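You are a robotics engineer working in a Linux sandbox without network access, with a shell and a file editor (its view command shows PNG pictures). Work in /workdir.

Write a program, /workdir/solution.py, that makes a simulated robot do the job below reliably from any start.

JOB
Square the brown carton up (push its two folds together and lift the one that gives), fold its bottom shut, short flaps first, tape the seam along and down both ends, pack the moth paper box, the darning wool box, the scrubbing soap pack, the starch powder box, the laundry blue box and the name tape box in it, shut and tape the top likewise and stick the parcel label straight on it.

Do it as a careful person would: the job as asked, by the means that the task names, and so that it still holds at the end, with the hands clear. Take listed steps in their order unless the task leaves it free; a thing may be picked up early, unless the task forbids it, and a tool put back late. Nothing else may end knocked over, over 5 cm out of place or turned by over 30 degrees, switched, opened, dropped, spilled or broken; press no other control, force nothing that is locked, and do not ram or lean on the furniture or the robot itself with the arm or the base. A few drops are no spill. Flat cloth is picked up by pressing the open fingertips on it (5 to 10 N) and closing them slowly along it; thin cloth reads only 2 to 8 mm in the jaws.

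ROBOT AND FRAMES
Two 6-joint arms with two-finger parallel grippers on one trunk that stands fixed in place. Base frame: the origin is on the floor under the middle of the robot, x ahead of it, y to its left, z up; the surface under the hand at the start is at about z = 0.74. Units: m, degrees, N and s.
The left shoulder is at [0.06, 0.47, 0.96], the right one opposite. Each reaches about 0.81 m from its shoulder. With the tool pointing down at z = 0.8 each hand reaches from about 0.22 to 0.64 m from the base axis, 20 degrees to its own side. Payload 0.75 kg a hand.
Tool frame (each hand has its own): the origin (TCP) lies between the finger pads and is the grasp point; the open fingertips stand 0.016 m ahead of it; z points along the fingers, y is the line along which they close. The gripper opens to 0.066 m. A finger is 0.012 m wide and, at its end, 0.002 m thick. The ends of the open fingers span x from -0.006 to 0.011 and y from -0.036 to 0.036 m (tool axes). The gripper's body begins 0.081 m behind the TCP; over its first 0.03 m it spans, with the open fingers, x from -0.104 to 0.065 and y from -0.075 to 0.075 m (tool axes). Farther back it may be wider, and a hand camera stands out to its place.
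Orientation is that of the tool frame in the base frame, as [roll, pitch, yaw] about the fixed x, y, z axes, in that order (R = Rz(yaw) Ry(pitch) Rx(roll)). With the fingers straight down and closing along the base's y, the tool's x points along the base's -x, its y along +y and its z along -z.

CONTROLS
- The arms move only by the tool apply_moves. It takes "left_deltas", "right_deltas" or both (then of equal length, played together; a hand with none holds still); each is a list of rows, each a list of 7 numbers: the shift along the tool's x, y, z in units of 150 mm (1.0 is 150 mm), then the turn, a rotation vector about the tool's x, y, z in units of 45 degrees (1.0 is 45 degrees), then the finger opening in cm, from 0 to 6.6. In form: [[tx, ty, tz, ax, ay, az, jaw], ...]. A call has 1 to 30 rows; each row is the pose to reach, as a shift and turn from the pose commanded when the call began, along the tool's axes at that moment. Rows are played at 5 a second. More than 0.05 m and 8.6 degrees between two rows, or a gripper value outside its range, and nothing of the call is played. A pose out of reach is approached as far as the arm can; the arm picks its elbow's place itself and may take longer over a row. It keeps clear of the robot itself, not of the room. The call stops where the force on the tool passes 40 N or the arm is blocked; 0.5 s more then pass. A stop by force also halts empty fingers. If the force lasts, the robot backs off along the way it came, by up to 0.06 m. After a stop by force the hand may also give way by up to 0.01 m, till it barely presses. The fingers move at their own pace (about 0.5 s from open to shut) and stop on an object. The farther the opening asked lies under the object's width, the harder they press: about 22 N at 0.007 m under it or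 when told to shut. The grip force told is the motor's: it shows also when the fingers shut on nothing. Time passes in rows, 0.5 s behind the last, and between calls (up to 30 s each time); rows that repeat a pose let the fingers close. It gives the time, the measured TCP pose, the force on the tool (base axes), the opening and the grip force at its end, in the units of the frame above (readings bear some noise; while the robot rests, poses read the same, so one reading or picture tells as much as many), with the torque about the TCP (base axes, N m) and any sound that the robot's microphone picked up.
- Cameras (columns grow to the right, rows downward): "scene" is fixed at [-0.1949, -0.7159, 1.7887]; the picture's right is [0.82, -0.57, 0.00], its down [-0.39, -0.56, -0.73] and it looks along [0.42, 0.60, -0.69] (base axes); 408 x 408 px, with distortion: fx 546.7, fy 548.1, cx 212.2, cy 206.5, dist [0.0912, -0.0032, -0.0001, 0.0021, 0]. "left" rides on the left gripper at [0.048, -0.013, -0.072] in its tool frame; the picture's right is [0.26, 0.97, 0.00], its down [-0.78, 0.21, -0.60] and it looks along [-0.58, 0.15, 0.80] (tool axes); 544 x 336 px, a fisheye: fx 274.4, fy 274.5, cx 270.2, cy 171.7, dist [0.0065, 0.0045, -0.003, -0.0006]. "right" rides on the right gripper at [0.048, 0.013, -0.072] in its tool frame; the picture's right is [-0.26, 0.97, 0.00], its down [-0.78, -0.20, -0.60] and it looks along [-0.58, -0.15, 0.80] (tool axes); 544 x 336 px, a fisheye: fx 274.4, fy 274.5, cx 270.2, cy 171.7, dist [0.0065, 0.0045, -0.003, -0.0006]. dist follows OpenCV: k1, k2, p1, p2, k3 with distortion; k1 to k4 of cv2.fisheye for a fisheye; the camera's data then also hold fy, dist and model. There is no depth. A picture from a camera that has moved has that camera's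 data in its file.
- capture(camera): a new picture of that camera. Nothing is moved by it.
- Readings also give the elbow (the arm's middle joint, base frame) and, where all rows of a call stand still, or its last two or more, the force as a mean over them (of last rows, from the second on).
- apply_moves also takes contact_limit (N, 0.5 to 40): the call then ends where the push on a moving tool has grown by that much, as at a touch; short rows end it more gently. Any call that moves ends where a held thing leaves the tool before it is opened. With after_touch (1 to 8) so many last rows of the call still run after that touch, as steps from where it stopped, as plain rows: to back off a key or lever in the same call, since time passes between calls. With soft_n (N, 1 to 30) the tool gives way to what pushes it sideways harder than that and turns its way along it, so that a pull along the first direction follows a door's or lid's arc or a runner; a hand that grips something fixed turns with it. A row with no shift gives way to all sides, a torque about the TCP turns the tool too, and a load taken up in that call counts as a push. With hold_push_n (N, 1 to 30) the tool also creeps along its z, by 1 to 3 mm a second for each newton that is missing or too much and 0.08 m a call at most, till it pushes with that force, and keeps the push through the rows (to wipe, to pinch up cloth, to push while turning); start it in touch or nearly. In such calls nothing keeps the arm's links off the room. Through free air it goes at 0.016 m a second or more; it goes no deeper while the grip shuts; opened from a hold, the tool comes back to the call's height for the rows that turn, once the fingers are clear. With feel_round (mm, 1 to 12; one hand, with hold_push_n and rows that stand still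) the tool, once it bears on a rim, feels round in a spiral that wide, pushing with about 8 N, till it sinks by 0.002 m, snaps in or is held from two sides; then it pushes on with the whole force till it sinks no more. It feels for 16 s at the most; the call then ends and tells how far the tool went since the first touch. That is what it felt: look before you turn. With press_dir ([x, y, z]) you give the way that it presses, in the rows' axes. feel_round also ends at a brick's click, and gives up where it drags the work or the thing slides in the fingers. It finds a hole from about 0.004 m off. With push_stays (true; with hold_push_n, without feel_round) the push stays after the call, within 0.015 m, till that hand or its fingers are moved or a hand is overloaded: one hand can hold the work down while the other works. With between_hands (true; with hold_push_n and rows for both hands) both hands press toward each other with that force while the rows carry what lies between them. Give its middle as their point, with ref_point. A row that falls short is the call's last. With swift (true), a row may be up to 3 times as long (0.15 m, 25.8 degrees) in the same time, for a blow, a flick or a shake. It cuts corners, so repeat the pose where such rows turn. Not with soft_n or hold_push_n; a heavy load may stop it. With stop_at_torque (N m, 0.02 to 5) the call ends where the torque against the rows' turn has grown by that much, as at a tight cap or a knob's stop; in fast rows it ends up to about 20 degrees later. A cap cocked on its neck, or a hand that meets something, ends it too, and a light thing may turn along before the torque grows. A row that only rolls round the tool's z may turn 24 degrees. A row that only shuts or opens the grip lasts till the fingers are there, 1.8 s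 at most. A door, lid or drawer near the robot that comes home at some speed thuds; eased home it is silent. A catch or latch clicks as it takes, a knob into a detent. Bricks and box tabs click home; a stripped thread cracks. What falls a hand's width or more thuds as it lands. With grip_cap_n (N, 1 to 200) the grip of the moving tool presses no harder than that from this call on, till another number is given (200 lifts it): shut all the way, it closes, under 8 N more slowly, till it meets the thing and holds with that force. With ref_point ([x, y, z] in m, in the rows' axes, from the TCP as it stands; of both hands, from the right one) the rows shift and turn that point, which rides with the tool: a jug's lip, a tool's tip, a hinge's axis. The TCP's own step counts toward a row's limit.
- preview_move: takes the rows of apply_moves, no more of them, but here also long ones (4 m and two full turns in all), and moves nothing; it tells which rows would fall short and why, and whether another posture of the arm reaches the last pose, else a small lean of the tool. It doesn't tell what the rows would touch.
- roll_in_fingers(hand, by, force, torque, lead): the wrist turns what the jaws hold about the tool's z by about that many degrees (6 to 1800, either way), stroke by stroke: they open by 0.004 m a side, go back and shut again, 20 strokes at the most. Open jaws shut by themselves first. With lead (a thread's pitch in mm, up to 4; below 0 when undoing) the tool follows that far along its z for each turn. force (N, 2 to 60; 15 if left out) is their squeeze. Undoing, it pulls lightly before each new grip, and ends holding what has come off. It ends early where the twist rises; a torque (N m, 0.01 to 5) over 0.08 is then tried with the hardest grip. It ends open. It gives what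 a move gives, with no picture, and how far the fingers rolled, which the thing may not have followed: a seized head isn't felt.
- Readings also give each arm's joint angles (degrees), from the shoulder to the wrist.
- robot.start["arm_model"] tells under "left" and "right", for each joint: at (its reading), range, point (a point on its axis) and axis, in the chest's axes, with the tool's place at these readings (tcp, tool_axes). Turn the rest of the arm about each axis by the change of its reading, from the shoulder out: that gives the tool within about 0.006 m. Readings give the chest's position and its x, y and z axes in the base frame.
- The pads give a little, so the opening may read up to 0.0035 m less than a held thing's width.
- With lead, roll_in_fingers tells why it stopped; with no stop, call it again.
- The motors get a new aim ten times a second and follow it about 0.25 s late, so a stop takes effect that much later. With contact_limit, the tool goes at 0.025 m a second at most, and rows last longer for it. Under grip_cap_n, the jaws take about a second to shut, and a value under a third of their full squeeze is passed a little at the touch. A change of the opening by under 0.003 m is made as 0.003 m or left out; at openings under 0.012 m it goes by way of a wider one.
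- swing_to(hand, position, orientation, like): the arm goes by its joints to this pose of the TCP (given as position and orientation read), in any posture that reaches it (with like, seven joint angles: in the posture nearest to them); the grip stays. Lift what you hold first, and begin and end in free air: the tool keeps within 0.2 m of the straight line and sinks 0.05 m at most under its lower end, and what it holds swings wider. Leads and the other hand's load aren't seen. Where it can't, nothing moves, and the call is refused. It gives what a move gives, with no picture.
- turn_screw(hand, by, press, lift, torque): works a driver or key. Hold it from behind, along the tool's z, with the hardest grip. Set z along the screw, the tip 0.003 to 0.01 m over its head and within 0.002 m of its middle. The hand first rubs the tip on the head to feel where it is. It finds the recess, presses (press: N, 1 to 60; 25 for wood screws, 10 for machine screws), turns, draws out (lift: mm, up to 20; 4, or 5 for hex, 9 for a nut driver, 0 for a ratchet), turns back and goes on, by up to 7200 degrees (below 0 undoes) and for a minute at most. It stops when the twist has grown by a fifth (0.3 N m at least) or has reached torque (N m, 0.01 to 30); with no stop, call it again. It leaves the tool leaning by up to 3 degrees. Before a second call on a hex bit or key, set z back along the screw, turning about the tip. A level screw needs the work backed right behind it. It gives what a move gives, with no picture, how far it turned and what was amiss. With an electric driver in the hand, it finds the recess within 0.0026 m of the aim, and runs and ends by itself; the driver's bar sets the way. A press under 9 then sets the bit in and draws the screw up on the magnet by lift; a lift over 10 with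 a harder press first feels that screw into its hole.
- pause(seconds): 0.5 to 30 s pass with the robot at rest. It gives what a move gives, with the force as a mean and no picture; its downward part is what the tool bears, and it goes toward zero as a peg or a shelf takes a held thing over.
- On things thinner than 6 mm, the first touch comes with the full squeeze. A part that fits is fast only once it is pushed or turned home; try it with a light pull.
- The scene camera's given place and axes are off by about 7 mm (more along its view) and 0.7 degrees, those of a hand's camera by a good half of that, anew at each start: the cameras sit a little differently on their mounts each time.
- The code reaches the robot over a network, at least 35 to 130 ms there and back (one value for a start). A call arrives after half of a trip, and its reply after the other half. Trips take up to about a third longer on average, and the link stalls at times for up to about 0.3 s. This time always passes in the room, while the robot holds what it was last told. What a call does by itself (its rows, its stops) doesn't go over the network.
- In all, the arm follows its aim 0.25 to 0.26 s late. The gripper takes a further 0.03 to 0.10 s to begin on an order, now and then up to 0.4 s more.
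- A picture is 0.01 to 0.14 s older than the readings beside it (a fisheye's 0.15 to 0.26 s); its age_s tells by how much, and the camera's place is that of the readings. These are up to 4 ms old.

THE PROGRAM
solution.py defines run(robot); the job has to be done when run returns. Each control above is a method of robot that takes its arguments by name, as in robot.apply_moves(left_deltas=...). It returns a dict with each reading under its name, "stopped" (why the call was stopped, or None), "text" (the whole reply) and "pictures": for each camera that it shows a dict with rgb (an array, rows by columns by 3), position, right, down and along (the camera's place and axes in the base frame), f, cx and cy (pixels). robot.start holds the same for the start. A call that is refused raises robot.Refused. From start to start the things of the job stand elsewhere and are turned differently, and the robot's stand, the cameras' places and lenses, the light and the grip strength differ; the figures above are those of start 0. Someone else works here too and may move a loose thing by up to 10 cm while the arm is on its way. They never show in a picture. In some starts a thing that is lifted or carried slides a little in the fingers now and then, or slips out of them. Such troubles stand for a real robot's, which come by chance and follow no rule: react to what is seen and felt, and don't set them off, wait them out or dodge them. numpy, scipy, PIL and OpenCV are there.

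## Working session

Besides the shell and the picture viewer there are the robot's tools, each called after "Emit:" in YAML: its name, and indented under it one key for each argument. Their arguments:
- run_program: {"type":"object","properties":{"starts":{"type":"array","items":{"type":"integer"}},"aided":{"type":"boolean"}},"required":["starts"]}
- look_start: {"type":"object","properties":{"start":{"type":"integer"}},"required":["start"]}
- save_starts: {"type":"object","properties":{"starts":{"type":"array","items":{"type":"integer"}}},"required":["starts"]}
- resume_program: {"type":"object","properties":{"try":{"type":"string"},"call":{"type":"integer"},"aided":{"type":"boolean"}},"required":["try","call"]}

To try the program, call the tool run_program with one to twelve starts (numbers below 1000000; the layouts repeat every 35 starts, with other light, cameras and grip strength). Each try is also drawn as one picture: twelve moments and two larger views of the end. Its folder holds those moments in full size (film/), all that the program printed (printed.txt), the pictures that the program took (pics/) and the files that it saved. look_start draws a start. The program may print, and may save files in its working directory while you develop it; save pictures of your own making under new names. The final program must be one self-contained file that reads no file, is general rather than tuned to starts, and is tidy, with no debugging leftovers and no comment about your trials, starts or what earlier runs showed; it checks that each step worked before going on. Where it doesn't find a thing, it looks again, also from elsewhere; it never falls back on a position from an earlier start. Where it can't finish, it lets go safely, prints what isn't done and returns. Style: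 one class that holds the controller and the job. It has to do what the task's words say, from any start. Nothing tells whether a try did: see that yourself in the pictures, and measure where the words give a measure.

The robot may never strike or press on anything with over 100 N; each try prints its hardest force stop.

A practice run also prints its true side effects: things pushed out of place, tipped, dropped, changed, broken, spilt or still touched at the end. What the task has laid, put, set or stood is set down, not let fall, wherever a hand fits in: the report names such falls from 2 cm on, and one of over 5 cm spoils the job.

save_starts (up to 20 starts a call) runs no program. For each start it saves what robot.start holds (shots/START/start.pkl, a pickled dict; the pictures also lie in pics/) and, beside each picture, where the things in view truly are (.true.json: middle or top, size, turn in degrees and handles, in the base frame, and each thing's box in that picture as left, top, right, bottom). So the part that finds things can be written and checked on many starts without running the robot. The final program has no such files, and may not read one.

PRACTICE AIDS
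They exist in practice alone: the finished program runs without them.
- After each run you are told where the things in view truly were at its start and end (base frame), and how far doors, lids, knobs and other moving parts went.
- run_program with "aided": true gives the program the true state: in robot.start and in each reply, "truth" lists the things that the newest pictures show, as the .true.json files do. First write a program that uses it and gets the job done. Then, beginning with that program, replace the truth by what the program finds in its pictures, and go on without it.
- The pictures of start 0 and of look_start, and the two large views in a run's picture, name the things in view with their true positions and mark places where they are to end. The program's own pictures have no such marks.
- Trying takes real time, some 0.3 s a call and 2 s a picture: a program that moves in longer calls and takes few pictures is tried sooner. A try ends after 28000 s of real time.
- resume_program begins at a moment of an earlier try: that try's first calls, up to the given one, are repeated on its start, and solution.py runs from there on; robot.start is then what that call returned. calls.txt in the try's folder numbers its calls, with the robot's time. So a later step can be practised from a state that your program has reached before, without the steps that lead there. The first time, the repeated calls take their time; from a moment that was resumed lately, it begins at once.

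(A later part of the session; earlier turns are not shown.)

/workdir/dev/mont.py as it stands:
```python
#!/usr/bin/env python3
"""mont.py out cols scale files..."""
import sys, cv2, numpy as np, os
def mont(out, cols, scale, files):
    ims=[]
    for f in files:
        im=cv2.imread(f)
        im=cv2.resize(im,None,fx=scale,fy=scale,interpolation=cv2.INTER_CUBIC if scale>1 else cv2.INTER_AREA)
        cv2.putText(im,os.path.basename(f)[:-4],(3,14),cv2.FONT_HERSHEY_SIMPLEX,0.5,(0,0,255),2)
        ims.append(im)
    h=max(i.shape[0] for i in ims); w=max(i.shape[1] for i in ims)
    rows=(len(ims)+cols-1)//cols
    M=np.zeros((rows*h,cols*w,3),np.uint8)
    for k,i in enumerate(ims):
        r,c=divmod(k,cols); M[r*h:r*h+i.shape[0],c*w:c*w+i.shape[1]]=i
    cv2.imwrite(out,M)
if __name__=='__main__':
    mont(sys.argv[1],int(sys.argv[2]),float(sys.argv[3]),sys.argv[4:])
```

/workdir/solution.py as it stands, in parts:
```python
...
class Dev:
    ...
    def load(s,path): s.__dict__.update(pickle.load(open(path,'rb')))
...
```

View /workdir/tmp/v.png

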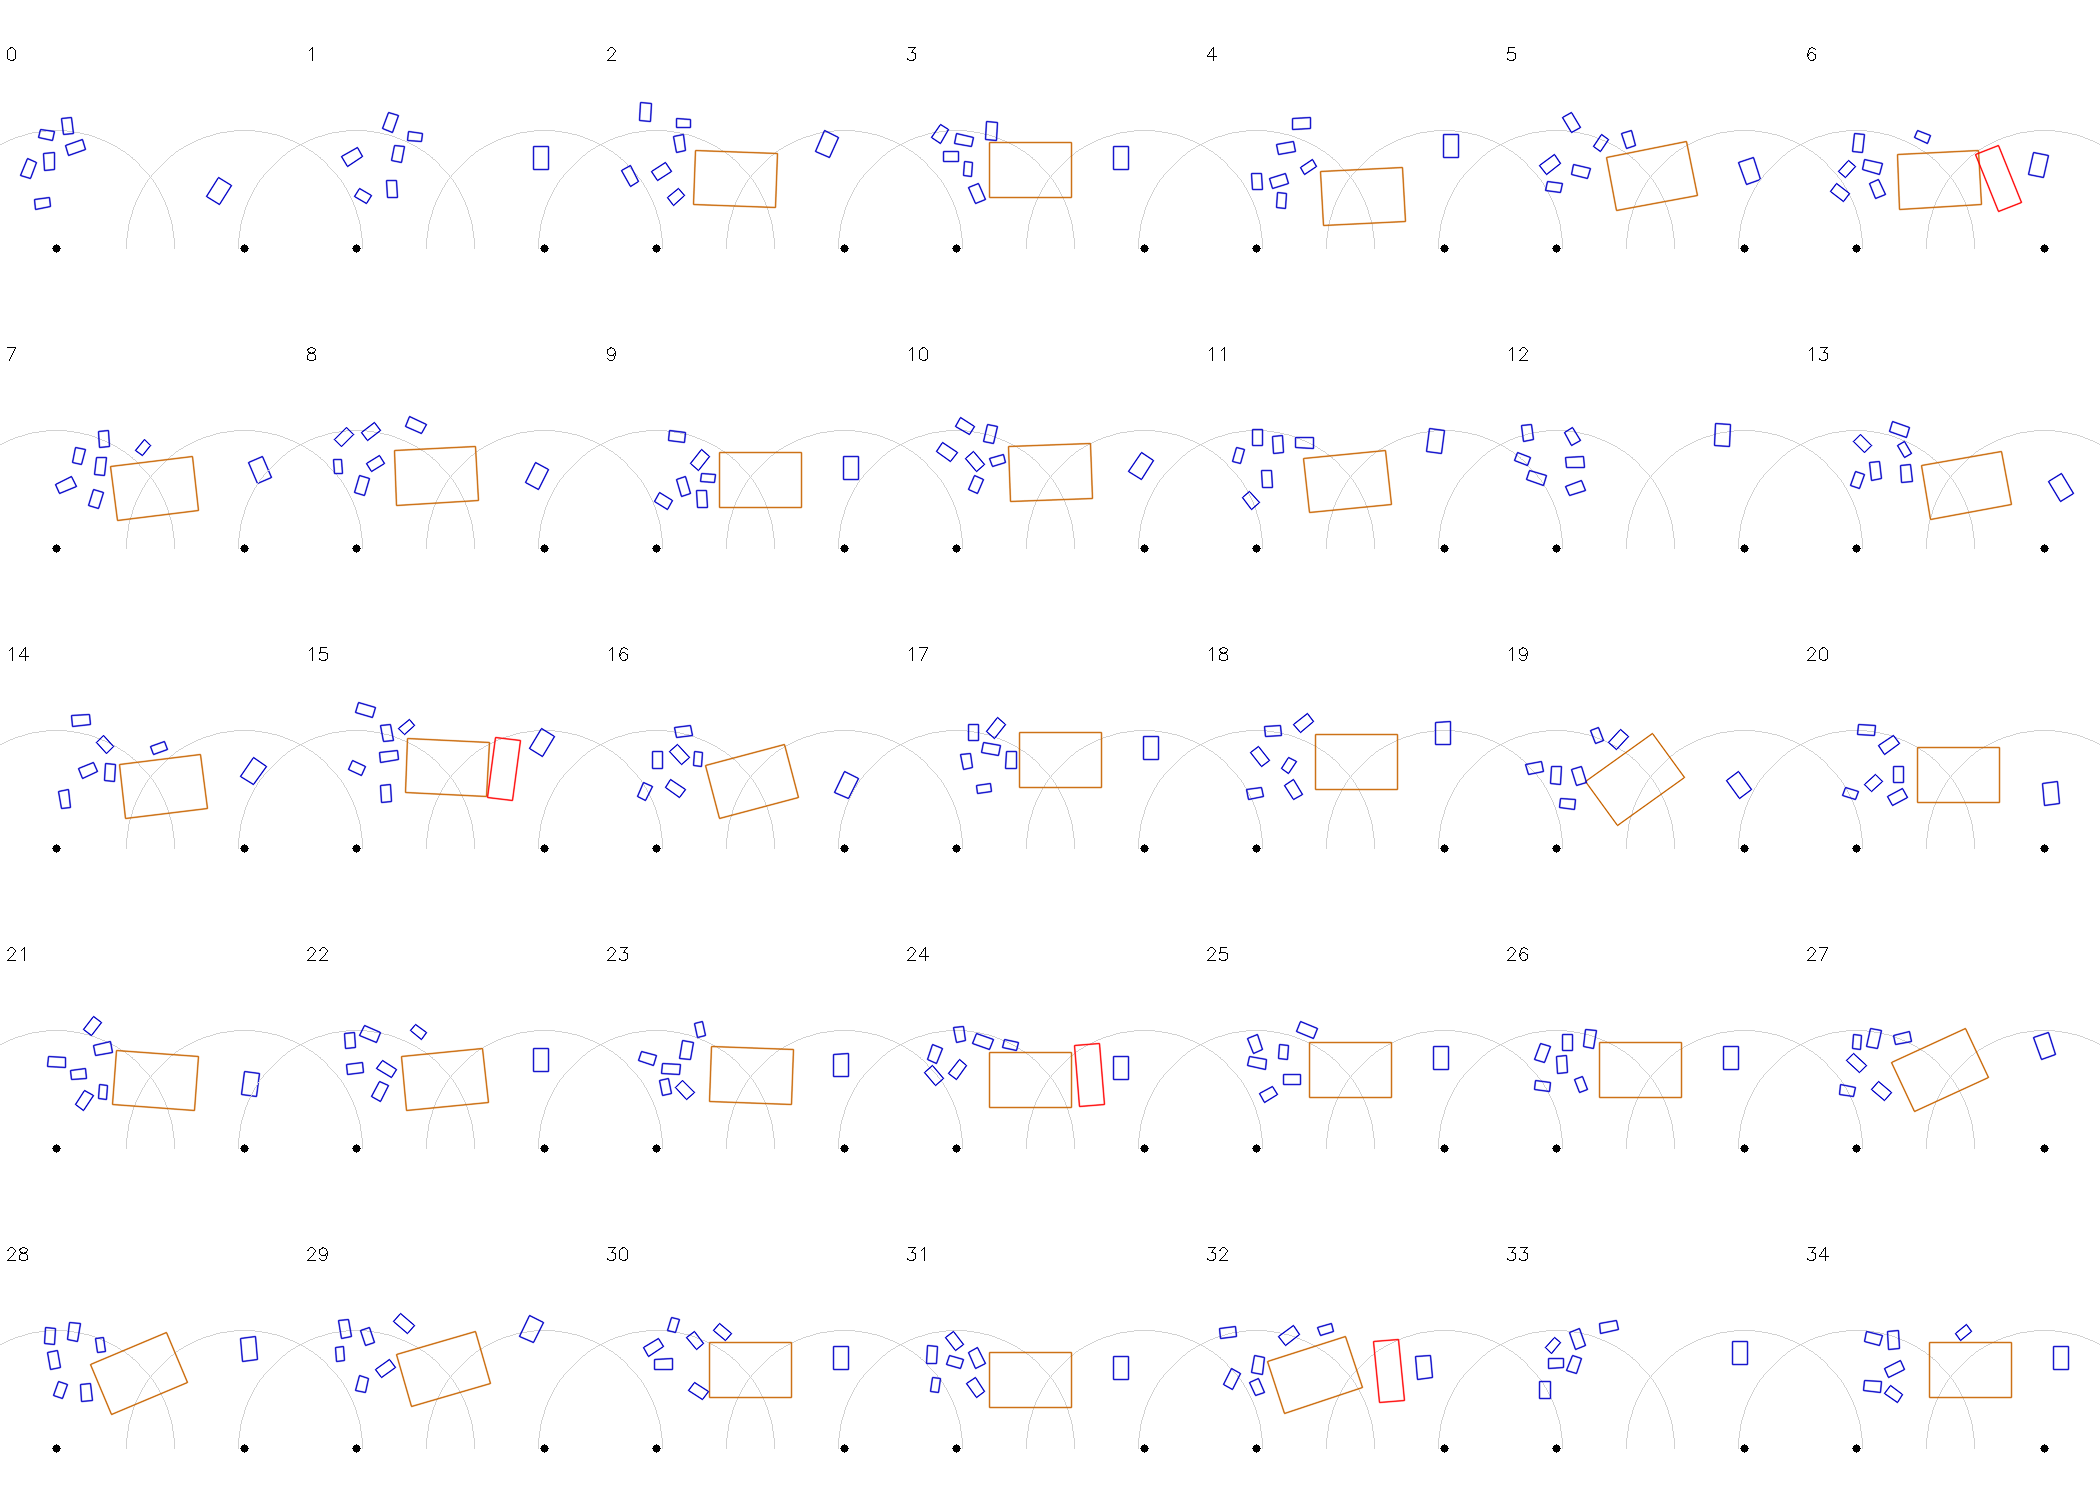

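```bash
mkdir -p /workdir/src; cd /workdir/src; cat > 00_head.py <<'E'
"""Square up, tape, pack, shut and label a carton with two arms."""
from collections import namedtuple
from types import SimpleNamespace

import cv2
import numpy as np
from scipy.spatial.transform import Rotation

HANDS = ("left", "right")
UP = np.array([0.0, 0.0, 1.0])
TABLE = 0.74

# A waypoint: TCP position, tool axes, opening (cm) and wanted push (N). None keeps the last value.
Aim = namedtuple("Aim", "p R jaw push", defaults=(None, None, None, None))


class Failed(Exception):
    """A step of the job did not work."""


# ---------------------------------------------------------------- geometry

def vec(*values):
    return np.array(values, float)


def unit(v):
    return np.asarray(v, float) / np.linalg.norm(v)


def turn(axis, degrees):
    return cv2.Rodrigues(unit(axis) * np.radians(degrees))[0]


def rx(degrees):
    return turn((1, 0, 0), degrees)


def ry(degrees):
    return turn((0, 1, 0), degrees)


def rz(degrees):
    return turn((0, 0, 1), degrees)


def rotvec(R):
    """Rotation vector in degrees."""
    return np.degrees(Rotation.from_matrix(R).as_rotvec())


def from_rotvec(degrees):
    return cv2.Rodrigues(np.radians(np.asarray(degrees, float)))[0]


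def axes(z, y):
    """Tool axes with the fingers along z, closing as nearly as possible along y."""
    z = unit(z)
    y = unit(y - z * np.dot(y, z))
    return np.column_stack([np.cross(y, z), y, z])


def sind(degrees):
    return np.sin(np.radians(degrees))


def cosd(degrees):
    return np.cos(np.radians(degrees))


def wrap(degrees, period=360):
    return (degrees + period / 2) % period - period / 2


def heading(v):
    return np.degrees(np.arctan2(v[1], v[0]))


def aim(point, R, offset, jaw=None, push=None):
    """The waypoint that puts the tool's point `offset` at `point`."""
    return Aim(point - R @ np.asarray(offset, float), R, jaw, push)


DOWN = axes(-UP, vec(0, 1, 0))
E
cat > 10_arm.py <<'E'


# ---------------------------------------------------------------- arm model

SIDE = {"left": -1, "right": 1}
SHOULDER = {hand: vec(0.06, -0.47 * side, 0.96) for hand, side in SIDE.items()}
UPPER_ARM, FOREARM, WRIST_TO_TCP, ELBOW_OFFSET = 0.3059, 0.3, 0.2, 11.31
REACH = 0.601
JOINT_MIN, JOINT_MAX = vec(-175, -104, 2, -175, -105, -175), vec(175, 70, 178, 175, 126, 175)
JOINT_STIFFNESS = vec(86, 290, 300, 45, 93, 20)
JOINT_FRICTION, FRICTION_PER_SAG = vec(0.28, 0.21, 0.57, 0.19, 0.2, 0.41), vec(0, 0.45, 0, 1, 0, 0)


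def links(hand, q):
    """TCP, tool axes, elbow, wrist and the six joint axes."""
    side = SIDE[hand]
    waist = rz(side * q[0])
    elbow = SHOULDER[hand] + waist @ ry(q[1] + ELBOW_OFFSET)[:, 2] * UPPER_ARM
    forearm = waist @ ry(q[1] + q[2])
    wrist = elbow + forearm[:, 2] * FOREARM
    rolled = forearm @ rz(side * q[3])
    R = rolled @ ry(q[4]) @ rz(side * q[5])
    hinges = np.array([side * UP, waist[:, 1], waist[:, 1], side * forearm[:, 2], rolled[:, 1], side * R[:, 2]])
    return wrist + R[:, 2] * WRIST_TO_TCP, R, elbow, wrist, hinges


def forward(hand, q):
    return links(hand, q)[:2]


def stretch(hand, p, R):
    """Distance from the shoulder to the wrist."""
    return np.linalg.norm(p - R[:, 2] * WRIST_TO_TCP - SHOULDER[hand])


def postures(hand, p, R):
    """Both wrist postures for a pose; a pose out of reach is drawn in."""
    side = SIDE[hand]
    w = p - R[:, 2] * WRIST_TO_TCP - SHOULDER[hand]
    d = np.clip(np.linalg.norm(w), 0.06, REACH)
    waist, dip = heading(w), np.degrees(np.arctan2(np.hypot(w[0], w[1]), w[2]))
    upper = np.degrees(np.arccos((UPPER_ARM ** 2 + d * d - FOREARM ** 2) / (2 * UPPER_ARM * d)))
    lower = np.degrees(np.arccos((FOREARM ** 2 + d * d - UPPER_ARM ** 2) / (2 * FOREARM * d)))
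    shoulder = dip - upper - ELBOW_OFFSET
    M = (rz(waist) @ ry(dip + lower)).T @ R
    bend = np.degrees(np.arccos(np.clip(M[2, 2], -1, 1)))
    roll, twist = heading(M[:, 2]), np.degrees(np.arctan2(M[2, 1], -M[2, 0]))
    return [vec(side * waist, shoulder, dip + lower - shoulder, side * wrap(roll + flip), sign * bend,
                side * wrap(twist + flip)) for sign, flip in ((1, 0), (-1, 180))]


def nearest(hand, q, p, R):
    """The joint angles for a pose that follow on from q."""
    return min((q + wrap(other - q) for other in postures(hand, p, R)), key=lambda other: np.abs(other - q).sum())


def margin(q):
    return min((q - JOINT_MIN).min(), (JOINT_MAX - q).min())


def yielding(hand, q, force, offset=(0, 0, 0)):
    """How far the joints give, in degrees, to a force on the tool's point `offset`."""
    p, R, elbow, wrist, hinges = links(hand, q)
    levers = p + R @ np.asarray(offset, float) - np.array([SHOULDER[hand]] * 2 + [elbow] + [wrist] * 3)
    return np.degrees(np.cross(hinges, levers) @ force / JOINT_STIFFNESS)


def sag(hand, q):
    """How far the joints give, in degrees, to the arm's own weight."""
    _, R, elbow, wrist, hinges = links(hand, q)
    shoulder, z = SHOULDER[hand], R[:, 2]
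    levers = np.array([UP, 0.86 * (elbow - shoulder) + 2.06 * (wrist - shoulder) + 0.25 * z,
                       1.74 * (wrist - elbow), 0.5 * z, 0.37 * z, UP])
    return np.einsum("ij,ij->i", hinges, np.cross(levers, -UP))
E
cat > 40_control.py <<'E'


class Packer:
    """The controller of both arms and the steps of the job."""

    def __init__(self, robot):
        self.robot = robot
        self.now = robot.start
        self.arm = {hand: SimpleNamespace(jaw=6.6, load=None) for hand in HANDS}
        for hand in HANDS:
            self.rest(hand)

    # ------------------------------------------------------------ motion

    def call(self, name, **arguments):
        reply = getattr(self.robot, name)(**arguments)
        if "left_position" in reply:
            self.now = reply
        return reply

    def pose(self, hand):
        R = Rotation.from_euler("xyz", self.now[hand + "_orientation"], degrees=True).as_matrix()
        return vec(*self.now[hand + "_position"]), R

    def point(self, hand, offset):
        p, R = self.pose(hand)
        return p + R @ np.asarray(offset, float)

    def joints(self, hand):
        return np.delete(vec(*self.now[hand + "_joint angles"]), 2)

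    def width(self, hand):
        return self.now[hand + "_width"]

    def rest(self, hand):
        """Take the place where the arm has come to rest as its goal."""
        arm = self.arm[hand]
        arm.p, arm.R = self.pose(hand)
        arm.q, arm.push, arm.way, arm.trim = self.joints(hand), np.zeros(3), np.zeros(6), np.zeros(6)
        arm.command = self.lead(hand, arm.q, arm.way, arm.push)

    def lead(self, hand, q, way, push):
        """The pose to command so that the soft joints come to rest at q and press with `push`."""
        arm = self.arm[hand]
        give = sag(hand, q)
        if arm.load is not None:
            give = give + yielding(hand, q, -UP * arm.load[0], arm.load[1])
        friction = JOINT_FRICTION + FRICTION_PER_SAG * np.abs(give)
        return forward(hand, q - give + way * friction + yielding(hand, q, push) + arm.trim)

    def play(self, tracks, **options):
        """Play rows of (joint angles, opening, push) for one or both hands; tells why they were stopped."""
        for first in range(0, len(next(iter(tracks.values()))), 30):
            rows = {}
            for hand, track in tracks.items():
                arm = self.arm[hand]
                p, R = arm.command
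                rows[hand + "_deltas"] = []
                for q, arm.jaw, arm.push in track[first:first + 30]:
                    arm.way = arm.way + np.clip(2 * (q - arm.q) / 0.3, -2, 2)
                    arm.way, arm.q = np.clip(arm.way, -1, 1), q
                    arm.command = self.lead(hand, q, arm.way, arm.push)
                    row = *(R.T @ (arm.command[0] - p) / 0.15), *(rotvec(R.T @ arm.command[1]) / 45), arm.jaw
                    rows[hand + "_deltas"].append([float(value) for value in row])
                arm.p, arm.R = forward(hand, arm.q)
            stopped = self.call("apply_moves", **rows, **options)["stopped"]
            if stopped:
                for hand in tracks:
                    self.rest(hand)
                return stopped
        return None

    def move(self, left=None, right=None, step=0.03, swivel=5.5, **options):
        """Move one or both hands in straight lines through a waypoint each, or through lists of equal length."""
        paths = {hand: [path] if isinstance(path, Aim) else path
                 for hand, path in zip(HANDS, (left, right)) if path is not None}
        tracks = {hand: [] for hand in paths}
        last = {hand: Aim(arm.p, arm.R, arm.jaw, arm.push) for hand, arm in self.arm.items() if hand in paths}
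        for aims in zip(*paths.values()):
            goal = {hand: Aim(*(old if new is None else new for old, new in zip(last[hand], target)))
                    for hand, target in zip(paths, aims)}
            spin = {hand: rotvec(last[hand].R.T @ goal[hand].R) for hand in paths}
            count = max(1, *(int(np.ceil(max(np.linalg.norm(goal[hand].p - last[hand].p) / step,
                                             np.linalg.norm(spin[hand]) / swivel,
                                             np.linalg.norm(goal[hand].push - last[hand].push) / 3) - 1e-6))
                             for hand in paths))
            for hand, track in tracks.items():
                a, b = last[hand], goal[hand]
                for t in np.arange(1, count + 1) / count:
                    q = nearest(hand, track[-1][0] if track else self.arm[hand].q,
                                a.p + t * (b.p - a.p), a.R @ from_rotvec(t * spin[hand]))
                    track.append((q, b.jaw, a.push + t * (b.push - a.push)))
            last = goal
        return self.play(tracks, **options)

    def go(self, hand, path, **options):
        return self.move(**{hand: path}, **options)

    def shift(self, hand, by, jaw=None, push=None, **options):
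        return self.go(hand, Aim(self.arm[hand].p + by, None, jaw, push), **options)

    def travel(self, left=None, right=None):
        """Swing the joints through free air to a waypoint, or to given joint angles."""
        goals, count = {}, 1
        for hand, target in zip(HANDS, (left, right)):
            if target is None:
                continue
            arm, jaw = self.arm[hand], None
            if isinstance(target, Aim):
                jaw = target.jaw
                target = min(postures(hand, target.p, target.R),
                             key=lambda q: np.abs(q - arm.q).max() + 30 * max(0, 15 - margin(q)))
            poses = [forward(hand, arm.q + t * (target - arm.q)) for t in np.linspace(0, 1, 13)]
            pace = max(max(np.linalg.norm(b[0] - a[0]) / 0.036, np.linalg.norm(rotvec(a[1].T @ b[1])) / 6)
                       for a, b in zip(poses, poses[1:]))
            count = max(count, int(np.ceil(12 * pace)), int(np.abs(target - arm.q).max() / 8))
            goals[hand] = target, arm.jaw if jaw is None else jaw
            arm.trim = np.zeros(6)
        return self.play({hand: [(self.arm[hand].q + t * (q - self.arm[hand].q), jaw, np.zeros(3))
                                 for t in np.arange(1, count + 1) / count] for hand, (q, jaw) in goals.items()})

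    def settle(self, *hands, tolerance=0.0012, tries=2):
        """Take out what the joints lack of their goal."""
        for _ in range(tries):
            tracks = {}
            for hand in hands:
                arm = self.arm[hand]
                if np.linalg.norm(arm.p - self.pose(hand)[0]) > tolerance:
                    lack = arm.q - nearest(hand, arm.q, *self.pose(hand))
                    way = np.where(np.abs(lack) > 0.06, np.sign(lack), arm.way)
                    arm.trim = np.clip(arm.trim + np.where(np.abs(lack) > 0.06, lack, 0), -3, 3)
                    arm.way = way
                    tracks[hand] = [(arm.q, arm.jaw, arm.push)] * 2
            if not tracks:
                return
            self.play(tracks)

    def grip(self, hand, jaw, rows=4, **options):
        return self.go(hand, [Aim(jaw=jaw)] * rows, **options)

    def touch(self, hand, by, limit=5):
        """Move until the tool meets something; tells whether it did."""
        return bool(self.shift(hand, by, step=0.004, contact_limit=limit))
E
cat > /workdir/dev/tail.py <<'E'


# ======================================================================= practice only
import pickle, json, os, builtins, traceback
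A=np.array
def print(*a,**k):
    if os.path.exists('.link'):
        with open('log.txt','a') as f: builtins.print(*a,file=f)
    else: builtins.print(*a,**k)
def f3(v,n=3): return '['+' '.join(f'{x:.{n}f}' for x in v)+']'
class Dev(Packer):
    def __init__(s,robot,state=None):
        s.n=0; s.T={}; s.last=[]; s.loud=True; Packer.__init__(s,robot); s.note(robot.start)
        if state:
            s.__dict__.update(pickle.load(open('/workdir/runs/'+state+'.state','rb'))); s.loud=True
    def note(s,r):
        for t in r.get('truth') or []: s.T[t['name']]=t
    def call(s,name,**kw):
        r=Packer.call(s,name,**kw); s.n+=1; s.note(r)
        if name=='apply_moves':
            x=[l for l in r['text'].split('\n') if not l.startswith(('time','left_','right_','chest','left joints allow','right joints allow','stops so far'))]
            if x: print('  >>',s.n,' | '.join(x)[:230])
        return r
    def play(s,tracks,**kw):
        for h,t in tracks.items():
            Q=A([s.arm[h].q]+[x[0] for x in t]); w=[]
            if min(margin(q) for q in Q)<1.5: w.append('LIMIT '+f3(min(Q,key=margin),0))
            if np.abs(np.diff(Q,axis=0)).max()>25: w.append('JUMP')
            if max(stretch(h,*forward(h,q)) for q in Q)>REACH-1e-4: w.append('REACH')
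            if w: print('  !!',s.n,h,*w)
        return Packer.play(s,tracks,**kw)
    def save(s,name):
        pickle.dump({k:v for k,v in s.__dict__.items() if k not in('robot','now')},open(name+'.state','wb')); print('CHECKPOINT',name,'call',s.n)
    def show(s,tag='',hands=HANDS):
        for h in ([hands] if isinstance(hands,str) else hands):
            p,R=s.pose(h); a=s.arm[h]
            print(f"{s.n} {tag} {h[0].upper()} p{f3(p)} e{f3((p-a.p)*1000,0)} r{f3(rotvec(R@a.R.T),0)} F{f3(s.now[h+'_wrist_force'],0)} w{s.width(h)*1000:.1f} q{f3(a.q[3:],0)}")
    def pic(s,cam,name=None):
        r=s.call('capture',camera=cam); p=r['pictures'][cam]
        if name: s.keep(p,name,r.get('truth'))
        s.last=r.get('truth') or []
        return p
    def keep(s,p,name,truth=None):
        cv2.imwrite(f'{name}.png',p['rgb'][:,:,::-1]); json.dump({k:(v.tolist() if hasattr(v,'tolist') else v) for k,v in p.items() if k!='rgb'}|{'truth':truth,'read':{k:v for k,v in s.now.items() if k.startswith(('left_','right_'))}},open(name+'.json','w'))
    def tell(s,tag=''):
        o=[]
        for t in s.last:
            n=t['name']
            if n=='brown carton': o.append(f"C{f3(t['centre'])} yaw{t['yaw']} tilt{t['tilt']}")
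            elif n.startswith('brown carton') and 'now' in t: o.append(''.join(w[:2] for w in n.split()[2:4])+f"={t['now']:.0f}")
            elif n=='brown carton inside': o.append('in'+f3(t['top'])+f" y{t['yaw']:.0f}")
            elif n=='red tape gun' and t['centre'][2]>0.772: o.append(f"G{f3(t['centre'])} yaw{t['yaw']} tilt{t['tilt']} h{t.get('handles')}")
        print('   T',tag,' '.join(sorted(o)))
    def snap(s,name,cams=('scene',)):
        seen={}
        for c in cams: s.pic(c,f'{s.n:03d}_{name}_{c[0]}'); seen.update({t['name']:t for t in s.last})
        s.last=list(seen.values()); s.tell(name)
E
cat > /workdir/dev/mk.sh <<'E'
#!/bin/bash
# src/*.py + practice subclass + helper experiments + stdin -> solution.py
cd /workdir; cat src/*.py dev/tail.py dev/exp.py - > solution.py; python3 -c "import solution"
E
cat > /workdir/dev/exp.py <<'E'
def flat_truth(d):
    t=d.T['brown carton']; Y=rz(t['yaw']+90); s,e=-Y[:,1],Y[:,0]; c=A(t['centre'],float); c[2]=TABLE
    return c,s,e,Y
CORNER=(-0.003,0,0.016); TIP=(0.0025,0,0.016)
def opening(d,zone=-0.07,h=0.0095,F=20,shift=0.08):
    c,s,e,Y=flat_truth(d); RL=Y@rx(-24)@rz(-90)@DOWN; RR=Y@rx(30)@rz(90)@DOWN
    L=c-0.12*s+zone*e; R=c+0.29*s+zone*e
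    d.travel(aim(L-0.012*s+0.12*UP,RL,CORNER,0),aim(R+0.012*s+0.12*UP,RR,CORNER,0)); d.show('over')
    d.move(aim(L-0.012*s+0.025*UP,RL,CORNER),aim(R+0.012*s+0.025*UP,RR,CORNER)); d.show('down'); d.settle(*HANDS); d.show('settled')
    d.touch('left',-0.04*UP); d.touch('right',-0.04*UP); d.show('touch')
    pl=d.point('left',CORNER); pr=d.point('right',CORNER); print('corners',f3(pl),f3(pr))
    d.move(aim(pl+0.004*UP,RL,CORNER),aim(pr+0.008*UP,RR,CORNER),step=0.004); d.settle(*HANDS); d.show('up')
    tl=L+UP*(pl[2]-TABLE-0.0005); tr=R+UP*(pr[2]-TABLE+h-0.0055)
    d.move(aim(tl-0.006*s,RL,CORNER),aim(tr+0.006*s,RR,CORNER),step=0.003); d.settle(*HANDS); d.show('by')
    d.move(aim(tl,RL,CORNER,None,s*F),aim(tr,RR,CORNER,None,-s*F),step=0.002); d.show('push'); d.snap('a',['scene','left','right']); d.save('a')
    rad=lambda t:s*cosd(t)+UP*sind(t)
    arc=lambda t:tr+0.17*(rad(t)-rad(2))
    for t,f,lt,lz,sh,rt in [(8,F,0,0,0,0),(14,F*.8,0,0,0,0),(24,10,0,0.002,0,0),(35,6,0,0.008,0,0),(55,4,5,0.012,0.5,5),(75,3,12,0.015,1,10),(97,2,22,0.015,1,15)]:
        Rl=turn(e,-lt)@RL; Rr=turn(e,rt)@RR; o=s*shift*sh
        d.move(aim(tl+UP*lz+o,Rl,CORNER,None,s*f),aim(arc(t)+o,Rr,CORNER,None,-s*f),step=0.008,swivel=3); d.snap('t%d'%t)
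        print('     gap',round(np.linalg.norm(d.point('left',CORNER)-d.point('right',CORNER)),4))
    d.show('held'); d.save('b'); d.Y=Y
E
cd /workdir; dev/mk.sh <<'E'
def run(robot):
    d=Dev(robot); d.pic('scene')
    if 'brown carton' not in d.T:
        d.travel(right=Aim(vec(0.3,-0.35,1.05),DOWN)); d.pic('scene')
    print(robot.preview_move(right_deltas=[[0,0,0.1,0,0,0,6.6]])); d.n+=1
    opening(d)
E
```

```text
(no output)
```

Emit:
run_program:
  starts: [5,22,36]
  aided: true

```text
start 5: the program ran to its end; ended at 38 s after 33 calls; force stops 1, the hardest at 42 N; side effects: post carton left bottom is still touched; picture: runs/028_start5/film.png
truly, at the start (base frame, m): brown carton middle [0.403, 0.074, 0.742], turned -79.0 degrees; moth paper box middle [0.477, 0.498, 0.752], turned 127.0 degrees; brown carton inside top [0.359, 0.066, 0.828], turned -79.0 degrees; darning wool box middle [0.687, 0.393, 0.755], turned 31.0 degrees; scrubbing soap pack middle [0.443, 0.347, 0.757], turned 75.0 degrees; starch powder box middle [0.604, 0.106, 0.759], turned -163.0 degrees; laundry blue box middle [0.366, 0.48, 0.755], turned -98.0 degrees; name tape box middle [0.585, 0.244, 0.753], turned 147.0 degrees; parcel label middle [0.446, -0.499, 0.815], turned -71.0 degrees; brown carton front bottom flap middle [0.311, 0.057, 0.742], turned to 0.0 degrees (shut 90.0, open 0.0); brown carton left bottom flap middle [0.308, 0.092, 0.749], turned to 0.0 degrees (shut 90.0, open 0.0); brown carton back bottom flap middle [0.342, -0.11, 0.752], turned to 0.0 degrees (shut 90.0, open 0.0); brown carton left wall middle [0.396, 0.109, 0.749], turned to 2.0 degrees (shut 90.0, open 0.0); brown carton back wall middle [0.434, -0.093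, 0.752], turned to 178.0 degrees (shut 90.0, open 0.0); brown carton left top flap middle [0.485, 0.125, 0.749], turned to 0.0 degrees (shut 90.0, open 0.0); brown carton front top flap middle [0.495, 0.092, 0.742], turned to 0.0 degrees (shut 90.0, open 0.0)
truly, at the end (base frame, m): brown carton middle [0.403, 0.07, 0.742], turned -79.0 degrees; moth paper box middle [0.477, 0.498, 0.752], turned 127.0 degrees; brown carton inside top [0.359, 0.062, 0.828], turned -79.0 degrees; darning wool box middle [0.687, 0.393, 0.755], turned 31.0 degrees; scrubbing soap pack middle [0.443, 0.347, 0.757], turned 75.0 degrees; starch powder box middle [0.604, 0.106, 0.759], turned -163.0 degrees; laundry blue box middle [0.366, 0.48, 0.755], turned -98.0 degrees; name tape box middle [0.585, 0.244, 0.753], turned 147.0 degrees; parcel label middle [0.446, -0.499, 0.815], turned -71.0 degrees; brown carton left bottom flap middle [0.308, 0.087, 0.748], turned to 0.2 degrees (shut 90.0, open 0.0); brown carton left wall middle [0.396, 0.105, 0.749], turned to 2.0 degrees (shut 90.0, open 0.0); brown carton front bottom flap middle [0.311, 0.052, 0.742], turned to 0.0 degrees (shut 90.0, open 0.0); brown carton left top flap middle [0.484, 0.123, 0.749], turned to 0.0 degrees (shut 90.0, open 0.0); brown carton front top flap middle [0.495, 0.089, 0.742], turned to 0.0 degrees (shut 90.0, open 0.0); brown carton back bottom flap middle [0.345, -0.115, 0.752], turned to 0.0 degrees (shut 90.0, open 0.0); brown carton back wall middle [0.437, -0.096, 0.752], turned to 178.0 degrees (shut 90.0, open 0.0)
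truly, parts that move: brown carton front bottom flap turns from 90 (shut) to 0 (open) degrees: 0 at the start, 0 to 0 on the way, 0 at the end; brown carton left bottom flap turns from 90 (shut) to 0 (open) degrees: 0 at the start, 0 to 0.2 on the way, 0.2 at the end; brown carton back bottom flap turns from 90 (shut) to 0 (open) degrees: 0 at the start, 0 to 0 on the way, 0 at the end; brown carton left wall turns from 90 (shut) to 0 (open) degrees: 2 at the start, 2 to 2 on the way, 2 at the end; brown carton back wall turns from 90 (shut) to 0 (open) degrees: 178 at the start, 178 to 178 on the way, 178 at the end; brown carton left top flap turns from 90 (shut) to 0 (open) degrees: 0 at the start, 0 to 0 on the way, 0 at the end; brown carton front top flap turns from 90 (shut) to 0 (open) degrees: 0 at the start, 0 to 0 on the way, 0 at the end; brown carton back top flap turns from 90 (shut) to 0 (open) degrees: 0 at the start, 0 to 0 on the way, 0 at the end

start 22: the program ran to its end; ended at 35 s after 33 calls; force stops 0; side effects: post carton left bottom is still touched; picture: runs/028_start22/film.png
truly, at the start (base frame, m): brown carton middle [0.393, 0.11, 0.742], turned -84.0 degrees; moth paper box middle [0.629, 0.399, 0.752], turned -114.0 degrees; brown carton inside top [0.349, 0.106, 0.828], turned -84.0 degrees; darning wool box middle [0.343, 0.349, 0.755], turned 153.0 degrees; scrubbing soap pack middle [0.455, 0.317, 0.757], turned 58.0 degrees; starch powder box middle [0.459, 0.475, 0.759], turned -84.0 degrees; laundry blue box middle [0.596, 0.5, 0.755], turned -176.0 degrees; name tape box middle [0.641, 0.158, 0.753], turned -128.0 degrees; parcel label middle [0.501, -0.456, 0.815], turned -89.0 degrees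; brown carton back bottom flap middle [0.318, -0.068, 0.752], turned to 0.0 degrees (shut 90.0, open 0.0); brown carton front bottom flap middle [0.3, 0.101, 0.742], turned to 0.0 degrees (shut 90.0, open 0.0); brown carton left bottom flap middle [0.3, 0.136, 0.749], turned to 0.0 degrees (shut 90.0, open 0.0); brown carton back wall middle [0.411, -0.059, 0.752], turned to 178.0 degrees (shut 90.0, open 0.0); brown carton left wall middle [0.39, 0.145, 0.749], turned to 2.0 degrees (shut 90.0, open 0.0); brown carton back top flap middle [0.504, -0.049, 0.752], turned to 0.0 degrees (shut 90.0, open 0.0); brown carton front top flap middle [0.487, 0.12, 0.742], turned to 0.0 degrees (shut 90.0, open 0.0)
truly, at the end (base frame, m): brown carton middle [0.394, 0.091, 0.742], turned -81.0 degrees; moth paper box middle [0.629, 0.399, 0.752], turned -114.0 degrees; brown carton inside top [0.35, 0.085, 0.828], turned -81.0 degrees; darning wool box middle [0.343, 0.349, 0.755], turned 153.0 degrees; scrubbing soap pack middle [0.455, 0.317, 0.757], turned 58.0 degrees; starch powder box middle [0.459, 0.475, 0.759], turned -84.0 degrees; laundry blue box middle [0.596, 0.5, 0.755], turned -176.0 degrees; name tape box middle [0.641, 0.158, 0.753], turned -128.0 degrees; parcel label middle [0.501, -0.456, 0.815], turned -89.0 degrees; brown carton left bottom flap middle [0.3, 0.113, 0.748], turned to 0.3 degrees (shut 90.0, open 0.0); brown carton front bottom flap middle [0.302, 0.077, 0.742], turned to -0.0 degrees (shut 90.0, open 0.0); brown carton left wall middle [0.389, 0.126, 0.749], turned to 2.0 degrees (shut 90.0, open 0.0); brown carton left top flap middle [0.478, 0.14, 0.749], turned to 0.0 degrees (shut 90.0, open 0.0); brown carton back bottom flap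 middle [0.327, -0.091, 0.751], turned to 0.4 degrees (shut 90.0, open 0.0); brown carton front top flap middle [0.487, 0.106, 0.742], turned to 0.0 degrees (shut 90.0, open 0.0); brown carton back wall middle [0.42, -0.076, 0.752], turned to 178.0 degrees (shut 90.0, open 0.0)
truly, parts that move: brown carton back bottom flap turns from 90 (shut) to 0 (open) degrees: 0 at the start, 0 to 0.4 on the way, 0.4 at the end; brown carton front bottom flap turns from 90 (shut) to 0 (open) degrees: 0 at the start, 0 to 0 on the way, -0 at the end; brown carton left bottom flap turns from 90 (shut) to 0 (open) degrees: 0 at the start, -2.4 to 0.3 on the way, 0.3 at the end; brown carton back wall turns from 90 (shut) to 0 (open) degrees: 178 at the start, 178 to 178 on the way, 178 at the end; brown carton left wall turns from 90 (shut) to 0 (open) degrees: 2 at the start, 2 to 2 on the way, 2 at the end; brown carton back top flap turns from 90 (shut) to 0 (open) degrees: 0 at the start, 0 to 0 on the way, 0 at the end; brown carton front top flap turns from 90 (shut) to 0 (open) degrees: 0 at the start, 0 to 0 on the way, 0 at the end; brown carton left top flap turns from 90 (shut) to 0 (open) degrees: 0 at the start, 0 to 0 on the way, 0 at the end

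start 36: the program ran to its end; ended at 36 s after 33 calls; force stops 0; side effects: none; picture: runs/028_start36/film.png
truly, at the start (base frame, m): brown carton middle [0.45, 0.085, 0.742], turned -90.0 degrees; moth paper box middle [0.516, 0.488, 0.752], turned 122.0 degrees; brown carton inside top [0.405, 0.085, 0.828], turned -90.0 degrees; darning wool box middle [0.688, 0.298, 0.755], turned -20.0 degrees; scrubbing soap pack middle [0.355, 0.29, 0.757], turned 4.0 degrees; starch powder box middle [0.531, 0.26, 0.759], turned -9.0 degrees; laundry blue box middle [0.32, 0.435, 0.755], turned -121.0 degrees; name tape box middle [0.617, 0.175, 0.753], turned 85.0 degrees; parcel label middle [0.51, -0.455, 0.815], turned -90.0 degrees; brown carton back bottom flap middle [0.356, -0.085, 0.752], turned to 0.0 degrees (shut 90.0, open 0.0); brown carton right bottom flap middle [0.36, -0.12, 0.745], turned to -0.0 degrees (shut 90.0, open 0.0); brown carton front bottom flap middle [0.356, 0.085, 0.742], turned to 0.0 degrees (shut 90.0, open 0.0); brown carton back wall middle [0.45, -0.085, 0.752], turned to 178.0 degrees (shut 90.0, open 0.0); brown carton left bottom flap middle [0.36, 0.12, 0.749], turned to 0.0 degrees (shut 90.0, open 0.0); brown carton right wall middle [0.45, -0.12, 0.745], turned to 2.0 degrees (shut 90.0, open 0.0); brown carton left wall middle [0.45, 0.12, 0.749], turned to 2.0 degrees (shut 90.0, open 0.0)
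truly, at the end (base frame, m): brown carton middle [0.442, 0.069, 0.742], turned -85.0 degrees; moth paper box middle [0.516, 0.488, 0.752], turned 122.0 degrees; brown carton inside top [0.398, 0.065, 0.828], turned -85.0 degrees; darning wool box middle [0.688, 0.298, 0.755], turned -20.0 degrees; scrubbing soap pack middle [0.355, 0.29, 0.757], turned 4.0 degrees; starch powder box middle [0.531, 0.26, 0.759], turned -9.0 degrees; laundry blue box middle [0.32, 0.435, 0.755], turned -121.0 degrees; name tape box middle [0.617, 0.175, 0.753], turned 85.0 degrees; parcel label middle [0.51, -0.455, 0.815], turned -90.0 degrees; brown carton left wall middle [0.439, 0.104, 0.749], turned to 2.0 degrees (shut 90.0, open 0.0); brown carton left bottom flap middle [0.35, 0.096, 0.749], turned to -0.8 degrees (shut 90.0, open 0.0); brown carton front bottom flap middle [0.349, 0.061, 0.742], turned to 0.0 degrees (shut 90.0, open 0.0); brown carton left top flap middle [0.529, 0.111, 0.749], turned to 0.0 degrees (shut 90.0, open 0.0); brown carton front top flap middle [0.536, 0.077, 0.742], turned to 0.0 degrees (shut 90.0, open 0.0); brown carton back bottom flap middle [0.363, -0.108, 0.751], turned to 0.4 degrees (shut 90.0, open 0.0); brown carton right bottom flap middle [0.37, -0.143, 0.745], turned to -0.1 degrees (shut 90.0, open 0.0)
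truly, parts that move: brown carton back bottom flap turns from 90 (shut) to 0 (open) degrees: 0 at the start, 0 to 0.4 on the way, 0.4 at the end; brown carton right bottom flap turns from 90 (shut) to 0 (open) degrees: -0 at the start, -0.1 to -0 on the way, -0.1 at the end; brown carton front bottom flap turns from 90 (shut) to 0 (open) degrees: 0 at the start, 0 to 0 on the way, 0 at the end; brown carton back wall turns from 90 (shut) to 0 (open) degrees: 178 at the start, 178 to 178 on the way, 178 at the end; brown carton left bottom flap turns from 90 (shut) to 0 (open) degrees: 0 at the start, -0.8 to 0 on the way, -0.8 at the end; brown carton right wall turns from 90 (shut) to 0 (open) degrees: 2 at the start, 2 to 2 on the way, 2 at the end; brown carton left wall turns from 90 (shut) to 0 (open) degrees: 2 at the start, 2 to 2 on the way, 2 at the end; brown carton right top flap turns from 90 (shut) to 0 (open) degrees: -0 at the start, -0 to -0 on the way, -0 at the end
```

```bash
cd /workdir; for s in 5 22 36; do echo == $s; cut -c1-600 runs/028_start$s/log.txt | grep -v "T t\|gap"; done; dev/mont.py tmp/m.png 3 0.9 runs/028_start{5,22,36}/*_a_?.png
```

```text
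== 5
{'stopped': None, 'text': 'every row is in reach', 'every row is in reach': '', 'truth': [{'name': 'brown carton', 'centre': [0.403, 0.074, 0.742], 'size': [0.24, 0.101, 0.004], 'yaw': -79.0, 'tilt': 0, 'foot_top_z': [0.74, 0.743]}, {'name': 'moth paper box', 'centre': [0.477, 0.498, 0.752], 'size': [0.09, 0.054, 0.024], 'yaw': 127.0, 'tilt': 0, 'foot_top_z': [0.74, 0.764]}, {'name': 'brown carton inside', 'top': [0.359, 0.066, 0.828], 'size': [0.228, 0.158], 'yaw': -79.0}, {'name': 'darning wool box', 'centre': [0.687, 0.393, 0.755], 'size': [0.088, 0.05, 0.03], 'yaw': 31.0, 'tilt': 0, 'foot_
  !! 2 right REACH
4 over L p[0.306 0.201 0.871] e[-1 2 -2] r[0 0 0] F[-0 -1 1] w0.0 q[29 33 -62]
4 over R p[0.394 -0.248 0.869] e[-0 -2 -3] r[-0 0 -0] F[3 1 -1] w0.0 q[-142 -53 75]
5 down L p[0.304 0.202 0.777] e[-3 2 -1] r[0 0 -0] F[1 0 1] w0.0 q[57 18 -93]
5 down R p[0.392 -0.248 0.776] e[-2 -1 -1] r[-0 0 -0] F[1 0 2] w0.0 q[-132 -42 61]
7 settled L p[0.305 0.199 0.778] e[-2 0 -0] r[-0 1 -0] F[1 -2 -2] w0.0 q[57 18 -93]
7 settled R p[0.388 -0.248 0.776] e[-6 -2 -1] r[-1 1 0] F[1 0 -2] w0.0 q[-132 -42 61]
  >> 8 stopped in row 8 (left hand): the force on the tool changed by as much as was asked; the commanded pose now lies on the row's line, as far along as the tool got
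  >> 9 stopped in row 5 (right hand): the force on the tool changed by as much as was asked; the commanded pose now lies on the row's line, as far along as the tool got
9 touch L p[0.306 0.202 0.755] e[0 0 0] r[0 -0 0] F[-2 2 4] w0.0 q[70 16 -107]
9 touch R p[0.386 -0.248 0.759] e[0 0 0] r[0 0 0] F[-0 -1 4] w0.0 q[-132 -41 59]
corners [0.307 0.193 0.742] [0.384 -0.238 0.747]
12 up L p[0.307 0.202 0.759] e[1 0 -0] r[0 -0 0] F[-1 0 2] w0.0 q[69 16 -105]
12 up R p[0.385 -0.248 0.766] e[-1 0 -1] r[0 -0 -0] F[0 0 1] w0.0 q[-130 -40 58]
15 by L p[0.309 0.196 0.755] e[1 3 0] r[0 0 1] F[-12 18 23] w0.0 q[69 16 -104]
15 by R p[0.393 -0.240 0.763] e[0 1 -0] r[0 -1 -0] F[-2 -1 2] w0.0 q[-130 -40 59]
  >> 16 stopped in row 3 (left hand): the force on the tool passed its limit at 42 N (the readings are from after the stop); the commanded pose is now the measured one
16 push L p[0.309 0.194 0.755] e[0 0 0] r[0 0 0] F[0 -1 0] w0.0 q[69 16 -104]
16 push R p[0.389 -0.233 0.763] e[0 0 0] r[0 0 0] F[1 0 0] w0.0 q[-130 -39 59]
   T a C[0.403 0.074 0.742] yaw-79.0 tilt0 babo=0 bato=0 bawa=178 frbo=0 in[0.359 0.066 0.828] y-79 lebo=0 leto=0 lewa=2 ribo=-0 riwa=2
CHECKPOINT a call 19
33 held L p[0.322 0.114 0.764] e[-2 1 -1] r[1 0 0] F[-1 -1 2] w0.0 q[123 31 -155]
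33 held R p[0.370 -0.125 0.923] e[-1 3 0] r[0 1 -0] F[-3 -2 0] w0.0 q[-124 -54 76]
CHECKPOINT b call 33
== 22
{'stopped': None, 'text': 'every row is in reach', 'every row is in reach': '', 'truth': [{'name': 'brown carton', 'centre': [0.393, 0.11, 0.742], 'size': [0.24, 0.101, 0.004], 'yaw': -84.0, 'tilt': 0, 'foot_top_z': [0.74, 0.743]}, {'name': 'moth paper box', 'centre': [0.629, 0.399, 0.752], 'size': [0.09, 0.054, 0.024], 'yaw': -114.0, 'tilt': 0, 'foot_top_z': [0.74, 0.764]}, {'name': 'brown carton inside', 'top': [0.349, 0.106, 0.828], 'size': [0.228, 0.158], 'yaw': -84.0}, {'name': 'darning wool box', 'centre': [0.343, 0.349, 0.755], 'size': [0.088, 0.05, 0.03], 'yaw': 153.0, 'tilt': 0, 'foot
4 over L p[0.308 0.244 0.872] e[-1 1 -2] r[0 0 0] F[1 0 0] w0.0 q[33 37 -77]
4 over R p[0.354 -0.211 0.871] e[-2 -3 -2] r[-0 0 -0] F[2 1 -1] w0.0 q[-139 -45 83]
5 down L p[0.307 0.244 0.778] e[-2 1 -0] r[-0 0 -0] F[-0 1 1] w0.0 q[59 22 -108]
5 down R p[0.355 -0.212 0.776] e[-1 -3 -1] r[-0 0 -0] F[0 1 1] w0.0 q[-124 -34 64]
7 settled L p[0.307 0.243 0.778] e[-2 0 -0] r[-0 0 0] F[2 -2 -2] w0.0 q[59 22 -108]
7 settled R p[0.355 -0.208 0.777] e[-1 -0 -1] r[-0 -0 0] F[2 1 -3] w0.0 q[-124 -34 64]
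  >> 8 stopped in row 6 (left hand): the force on the tool changed by as much as was asked; the commanded pose now lies on the row's line, as far along as the tool got
  >> 9 stopped in row 5 (right hand): the force on the tool changed by as much as was asked; the commanded pose now lies on the row's line, as far along as the tool got
9 touch L p[0.304 0.245 0.759] e[0 -0 0] r[0 0 0] F[0 1 2] w0.0 q[69 20 -118]
9 touch R p[0.352 -0.210 0.762] e[0 0 0] r[0 0 0] F[-1 -3 7] w0.0 q[-122 -33 61]
corners [0.305 0.236 0.746] [0.351 -0.200 0.749]
12 up L p[0.300 0.247 0.763] e[-4 1 0] r[0 0 -0] F[2 -2 -3] w0.0 q[68 20 -117]
12 up R p[0.352 -0.210 0.771] e[0 0 1] r[-0 -0 1] F[-1 -1 1] w0.0 q[-121 -33 61]
15 by L p[0.308 0.238 0.759] e[-1 1 0] r[-0 0 -1] F[-13 16 23] w0.0 q[68 20 -116]
15 by R p[0.358 -0.201 0.767] e[3 2 1] r[1 -0 0] F[-1 -0 0] w0.0 q[-121 -33 62]
16 push L p[0.313 0.231 0.759] e[3 0 1] r[-0 -0 1] F[-8 26 13] w0.0 q[67 20 -114]
16 push R p[0.354 -0.187 0.770] e[-1 9 4] r[1 0 -0] F[-1 -18 9] w0.0 q[-121 -32 63]
   T a C[0.397 0.110 0.742] yaw-85.0 tilt0 babo=0 bawa=178 frbo=-0 in[0.353 0.106 0.829] y-85 lebo=-2 leto=0 lewa=2 ribo=-0 riwa=2
CHECKPOINT a call 19
33 held L p[0.317 0.152 0.767] e[-1 -4 -2] r[0 -1 -0] F[0 -0 3] w0.0 q[112 36 -155]
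33 held R p[0.341 -0.085 0.929] e[-3 4 4] r[0 0 0] F[-3 -2 0] w0.0 q[-122 -44 84]
CHECKPOINT b call 33
== 36
{'stopped': None, 'text': 'every row is in reach', 'every row is in reach': '', 'truth': [{'name': 'brown carton', 'centre': [0.45, 0.085, 0.742], 'size': [0.24, 0.101, 0.004], 'yaw': -90.0, 'tilt': 0, 'foot_top_z': [0.74, 0.743]}, {'name': 'moth paper box', 'centre': [0.516, 0.488, 0.752], 'size': [0.09, 0.054, 0.024], 'yaw': 122.0, 'tilt': 0, 'foot_top_z': [0.74, 0.764]}, {'name': 'brown carton inside', 'top': [0.405, 0.085, 0.828], 'size': [0.228, 0.158], 'yaw': -90.0}, {'name': 'darning wool box', 'centre': [0.688, 0.298, 0.755], 'size': [0.088, 0.05, 0.03], 'yaw': -20.0, 'tilt': 0, 'foot_
4 over L p[0.380 0.226 0.873] e[-1 -0 -1] r[-0 0 0] F[-0 1 2] w0.0 q[31 45 -84]
4 over R p[0.380 -0.228 0.869] e[0 -1 -3] r[-1 0 -0] F[3 2 -2] w0.0 q[-139 -44 85]
5 down L p[0.378 0.226 0.777] e[-2 -1 -1] r[-0 0 0] F[0 1 1] w0.0 q[43 32 -100]
5 down R p[0.379 -0.230 0.777] e[-1 -2 0] r[-0 0 -0] F[1 0 1] w0.0 q[-123 -33 65]
7 settled L p[0.380 0.226 0.779] e[-0 -0 0] r[0 -0 0] F[2 -1 -2] w0.0 q[43 32 -100]
7 settled R p[0.379 -0.227 0.776] e[-1 0 -1] r[0 0 -0] F[2 0 -2] w0.0 q[-123 -33 65]
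  >> 8 stopped in row 8 (left hand): the force on the tool changed by as much as was asked; the commanded pose now lies on the row's line, as far along as the tool got
  >> 9 stopped in row 6 (right hand): the force on the tool changed by as much as was asked; the commanded pose now lies on the row's line, as far along as the tool got
9 touch L p[0.379 0.226 0.755] e[0 -0 0] r[-0 -0 -0] F[1 -1 -1] w0.0 q[48 29 -105]
9 touch R p[0.377 -0.229 0.756] e[0 0 0] r[0 0 0] F[-1 0 2] w0.0 q[-120 -32 60]
corners [0.379 0.217 0.741] [0.377 -0.218 0.743]
12 up L p[0.378 0.225 0.759] e[-0 -2 1] r[-0 -0 0] F[-0 0 -0] w0.0 q[47 30 -104]
12 up R p[0.376 -0.230 0.763] e[-1 -1 -0] r[-0 -0 0] F[2 0 -2] w0.0 q[-120 -32 61]
15 by L p[0.379 0.220 0.754] e[-1 -0 0] r[-0 -0 -0] F[-4 1 4] w0.0 q[48 29 -104]
15 by R p[0.380 -0.221 0.760] e[0 0 0] r[-0 0 0] F[-3 -1 1] w0.0 q[-120 -31 62]
16 push L p[0.377 0.210 0.755] e[-3 -4 1] r[-0 0 0] F[-0 16 1] w0.0 q[47 29 -103]
16 push R p[0.379 -0.210 0.761] e[-1 6 2] r[0 1 0] F[-3 -18 1] w0.0 q[-120 -31 63]
   T a C[0.451 0.087 0.742] yaw-90.0 tilt0 babo=0 bawa=178 frbo=0 in[0.406 0.087 0.828] y-90 lebo=0 leto=0 lewa=2 ribo=-0 rito=-0 riwa=2
CHECKPOINT a call 19
33 held L p[0.377 0.136 0.765] e[-3 -3 0] r[-0 0 -1] F[1 -0 0] w0.0 q[88 38 -138]
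33 held R p[0.377 -0.104 0.919] e[-3 4 -0] r[-0 0 0] F[-2 -2 -1] w0.0 q[-121 -43 84]
CHECKPOINT b call 33
```

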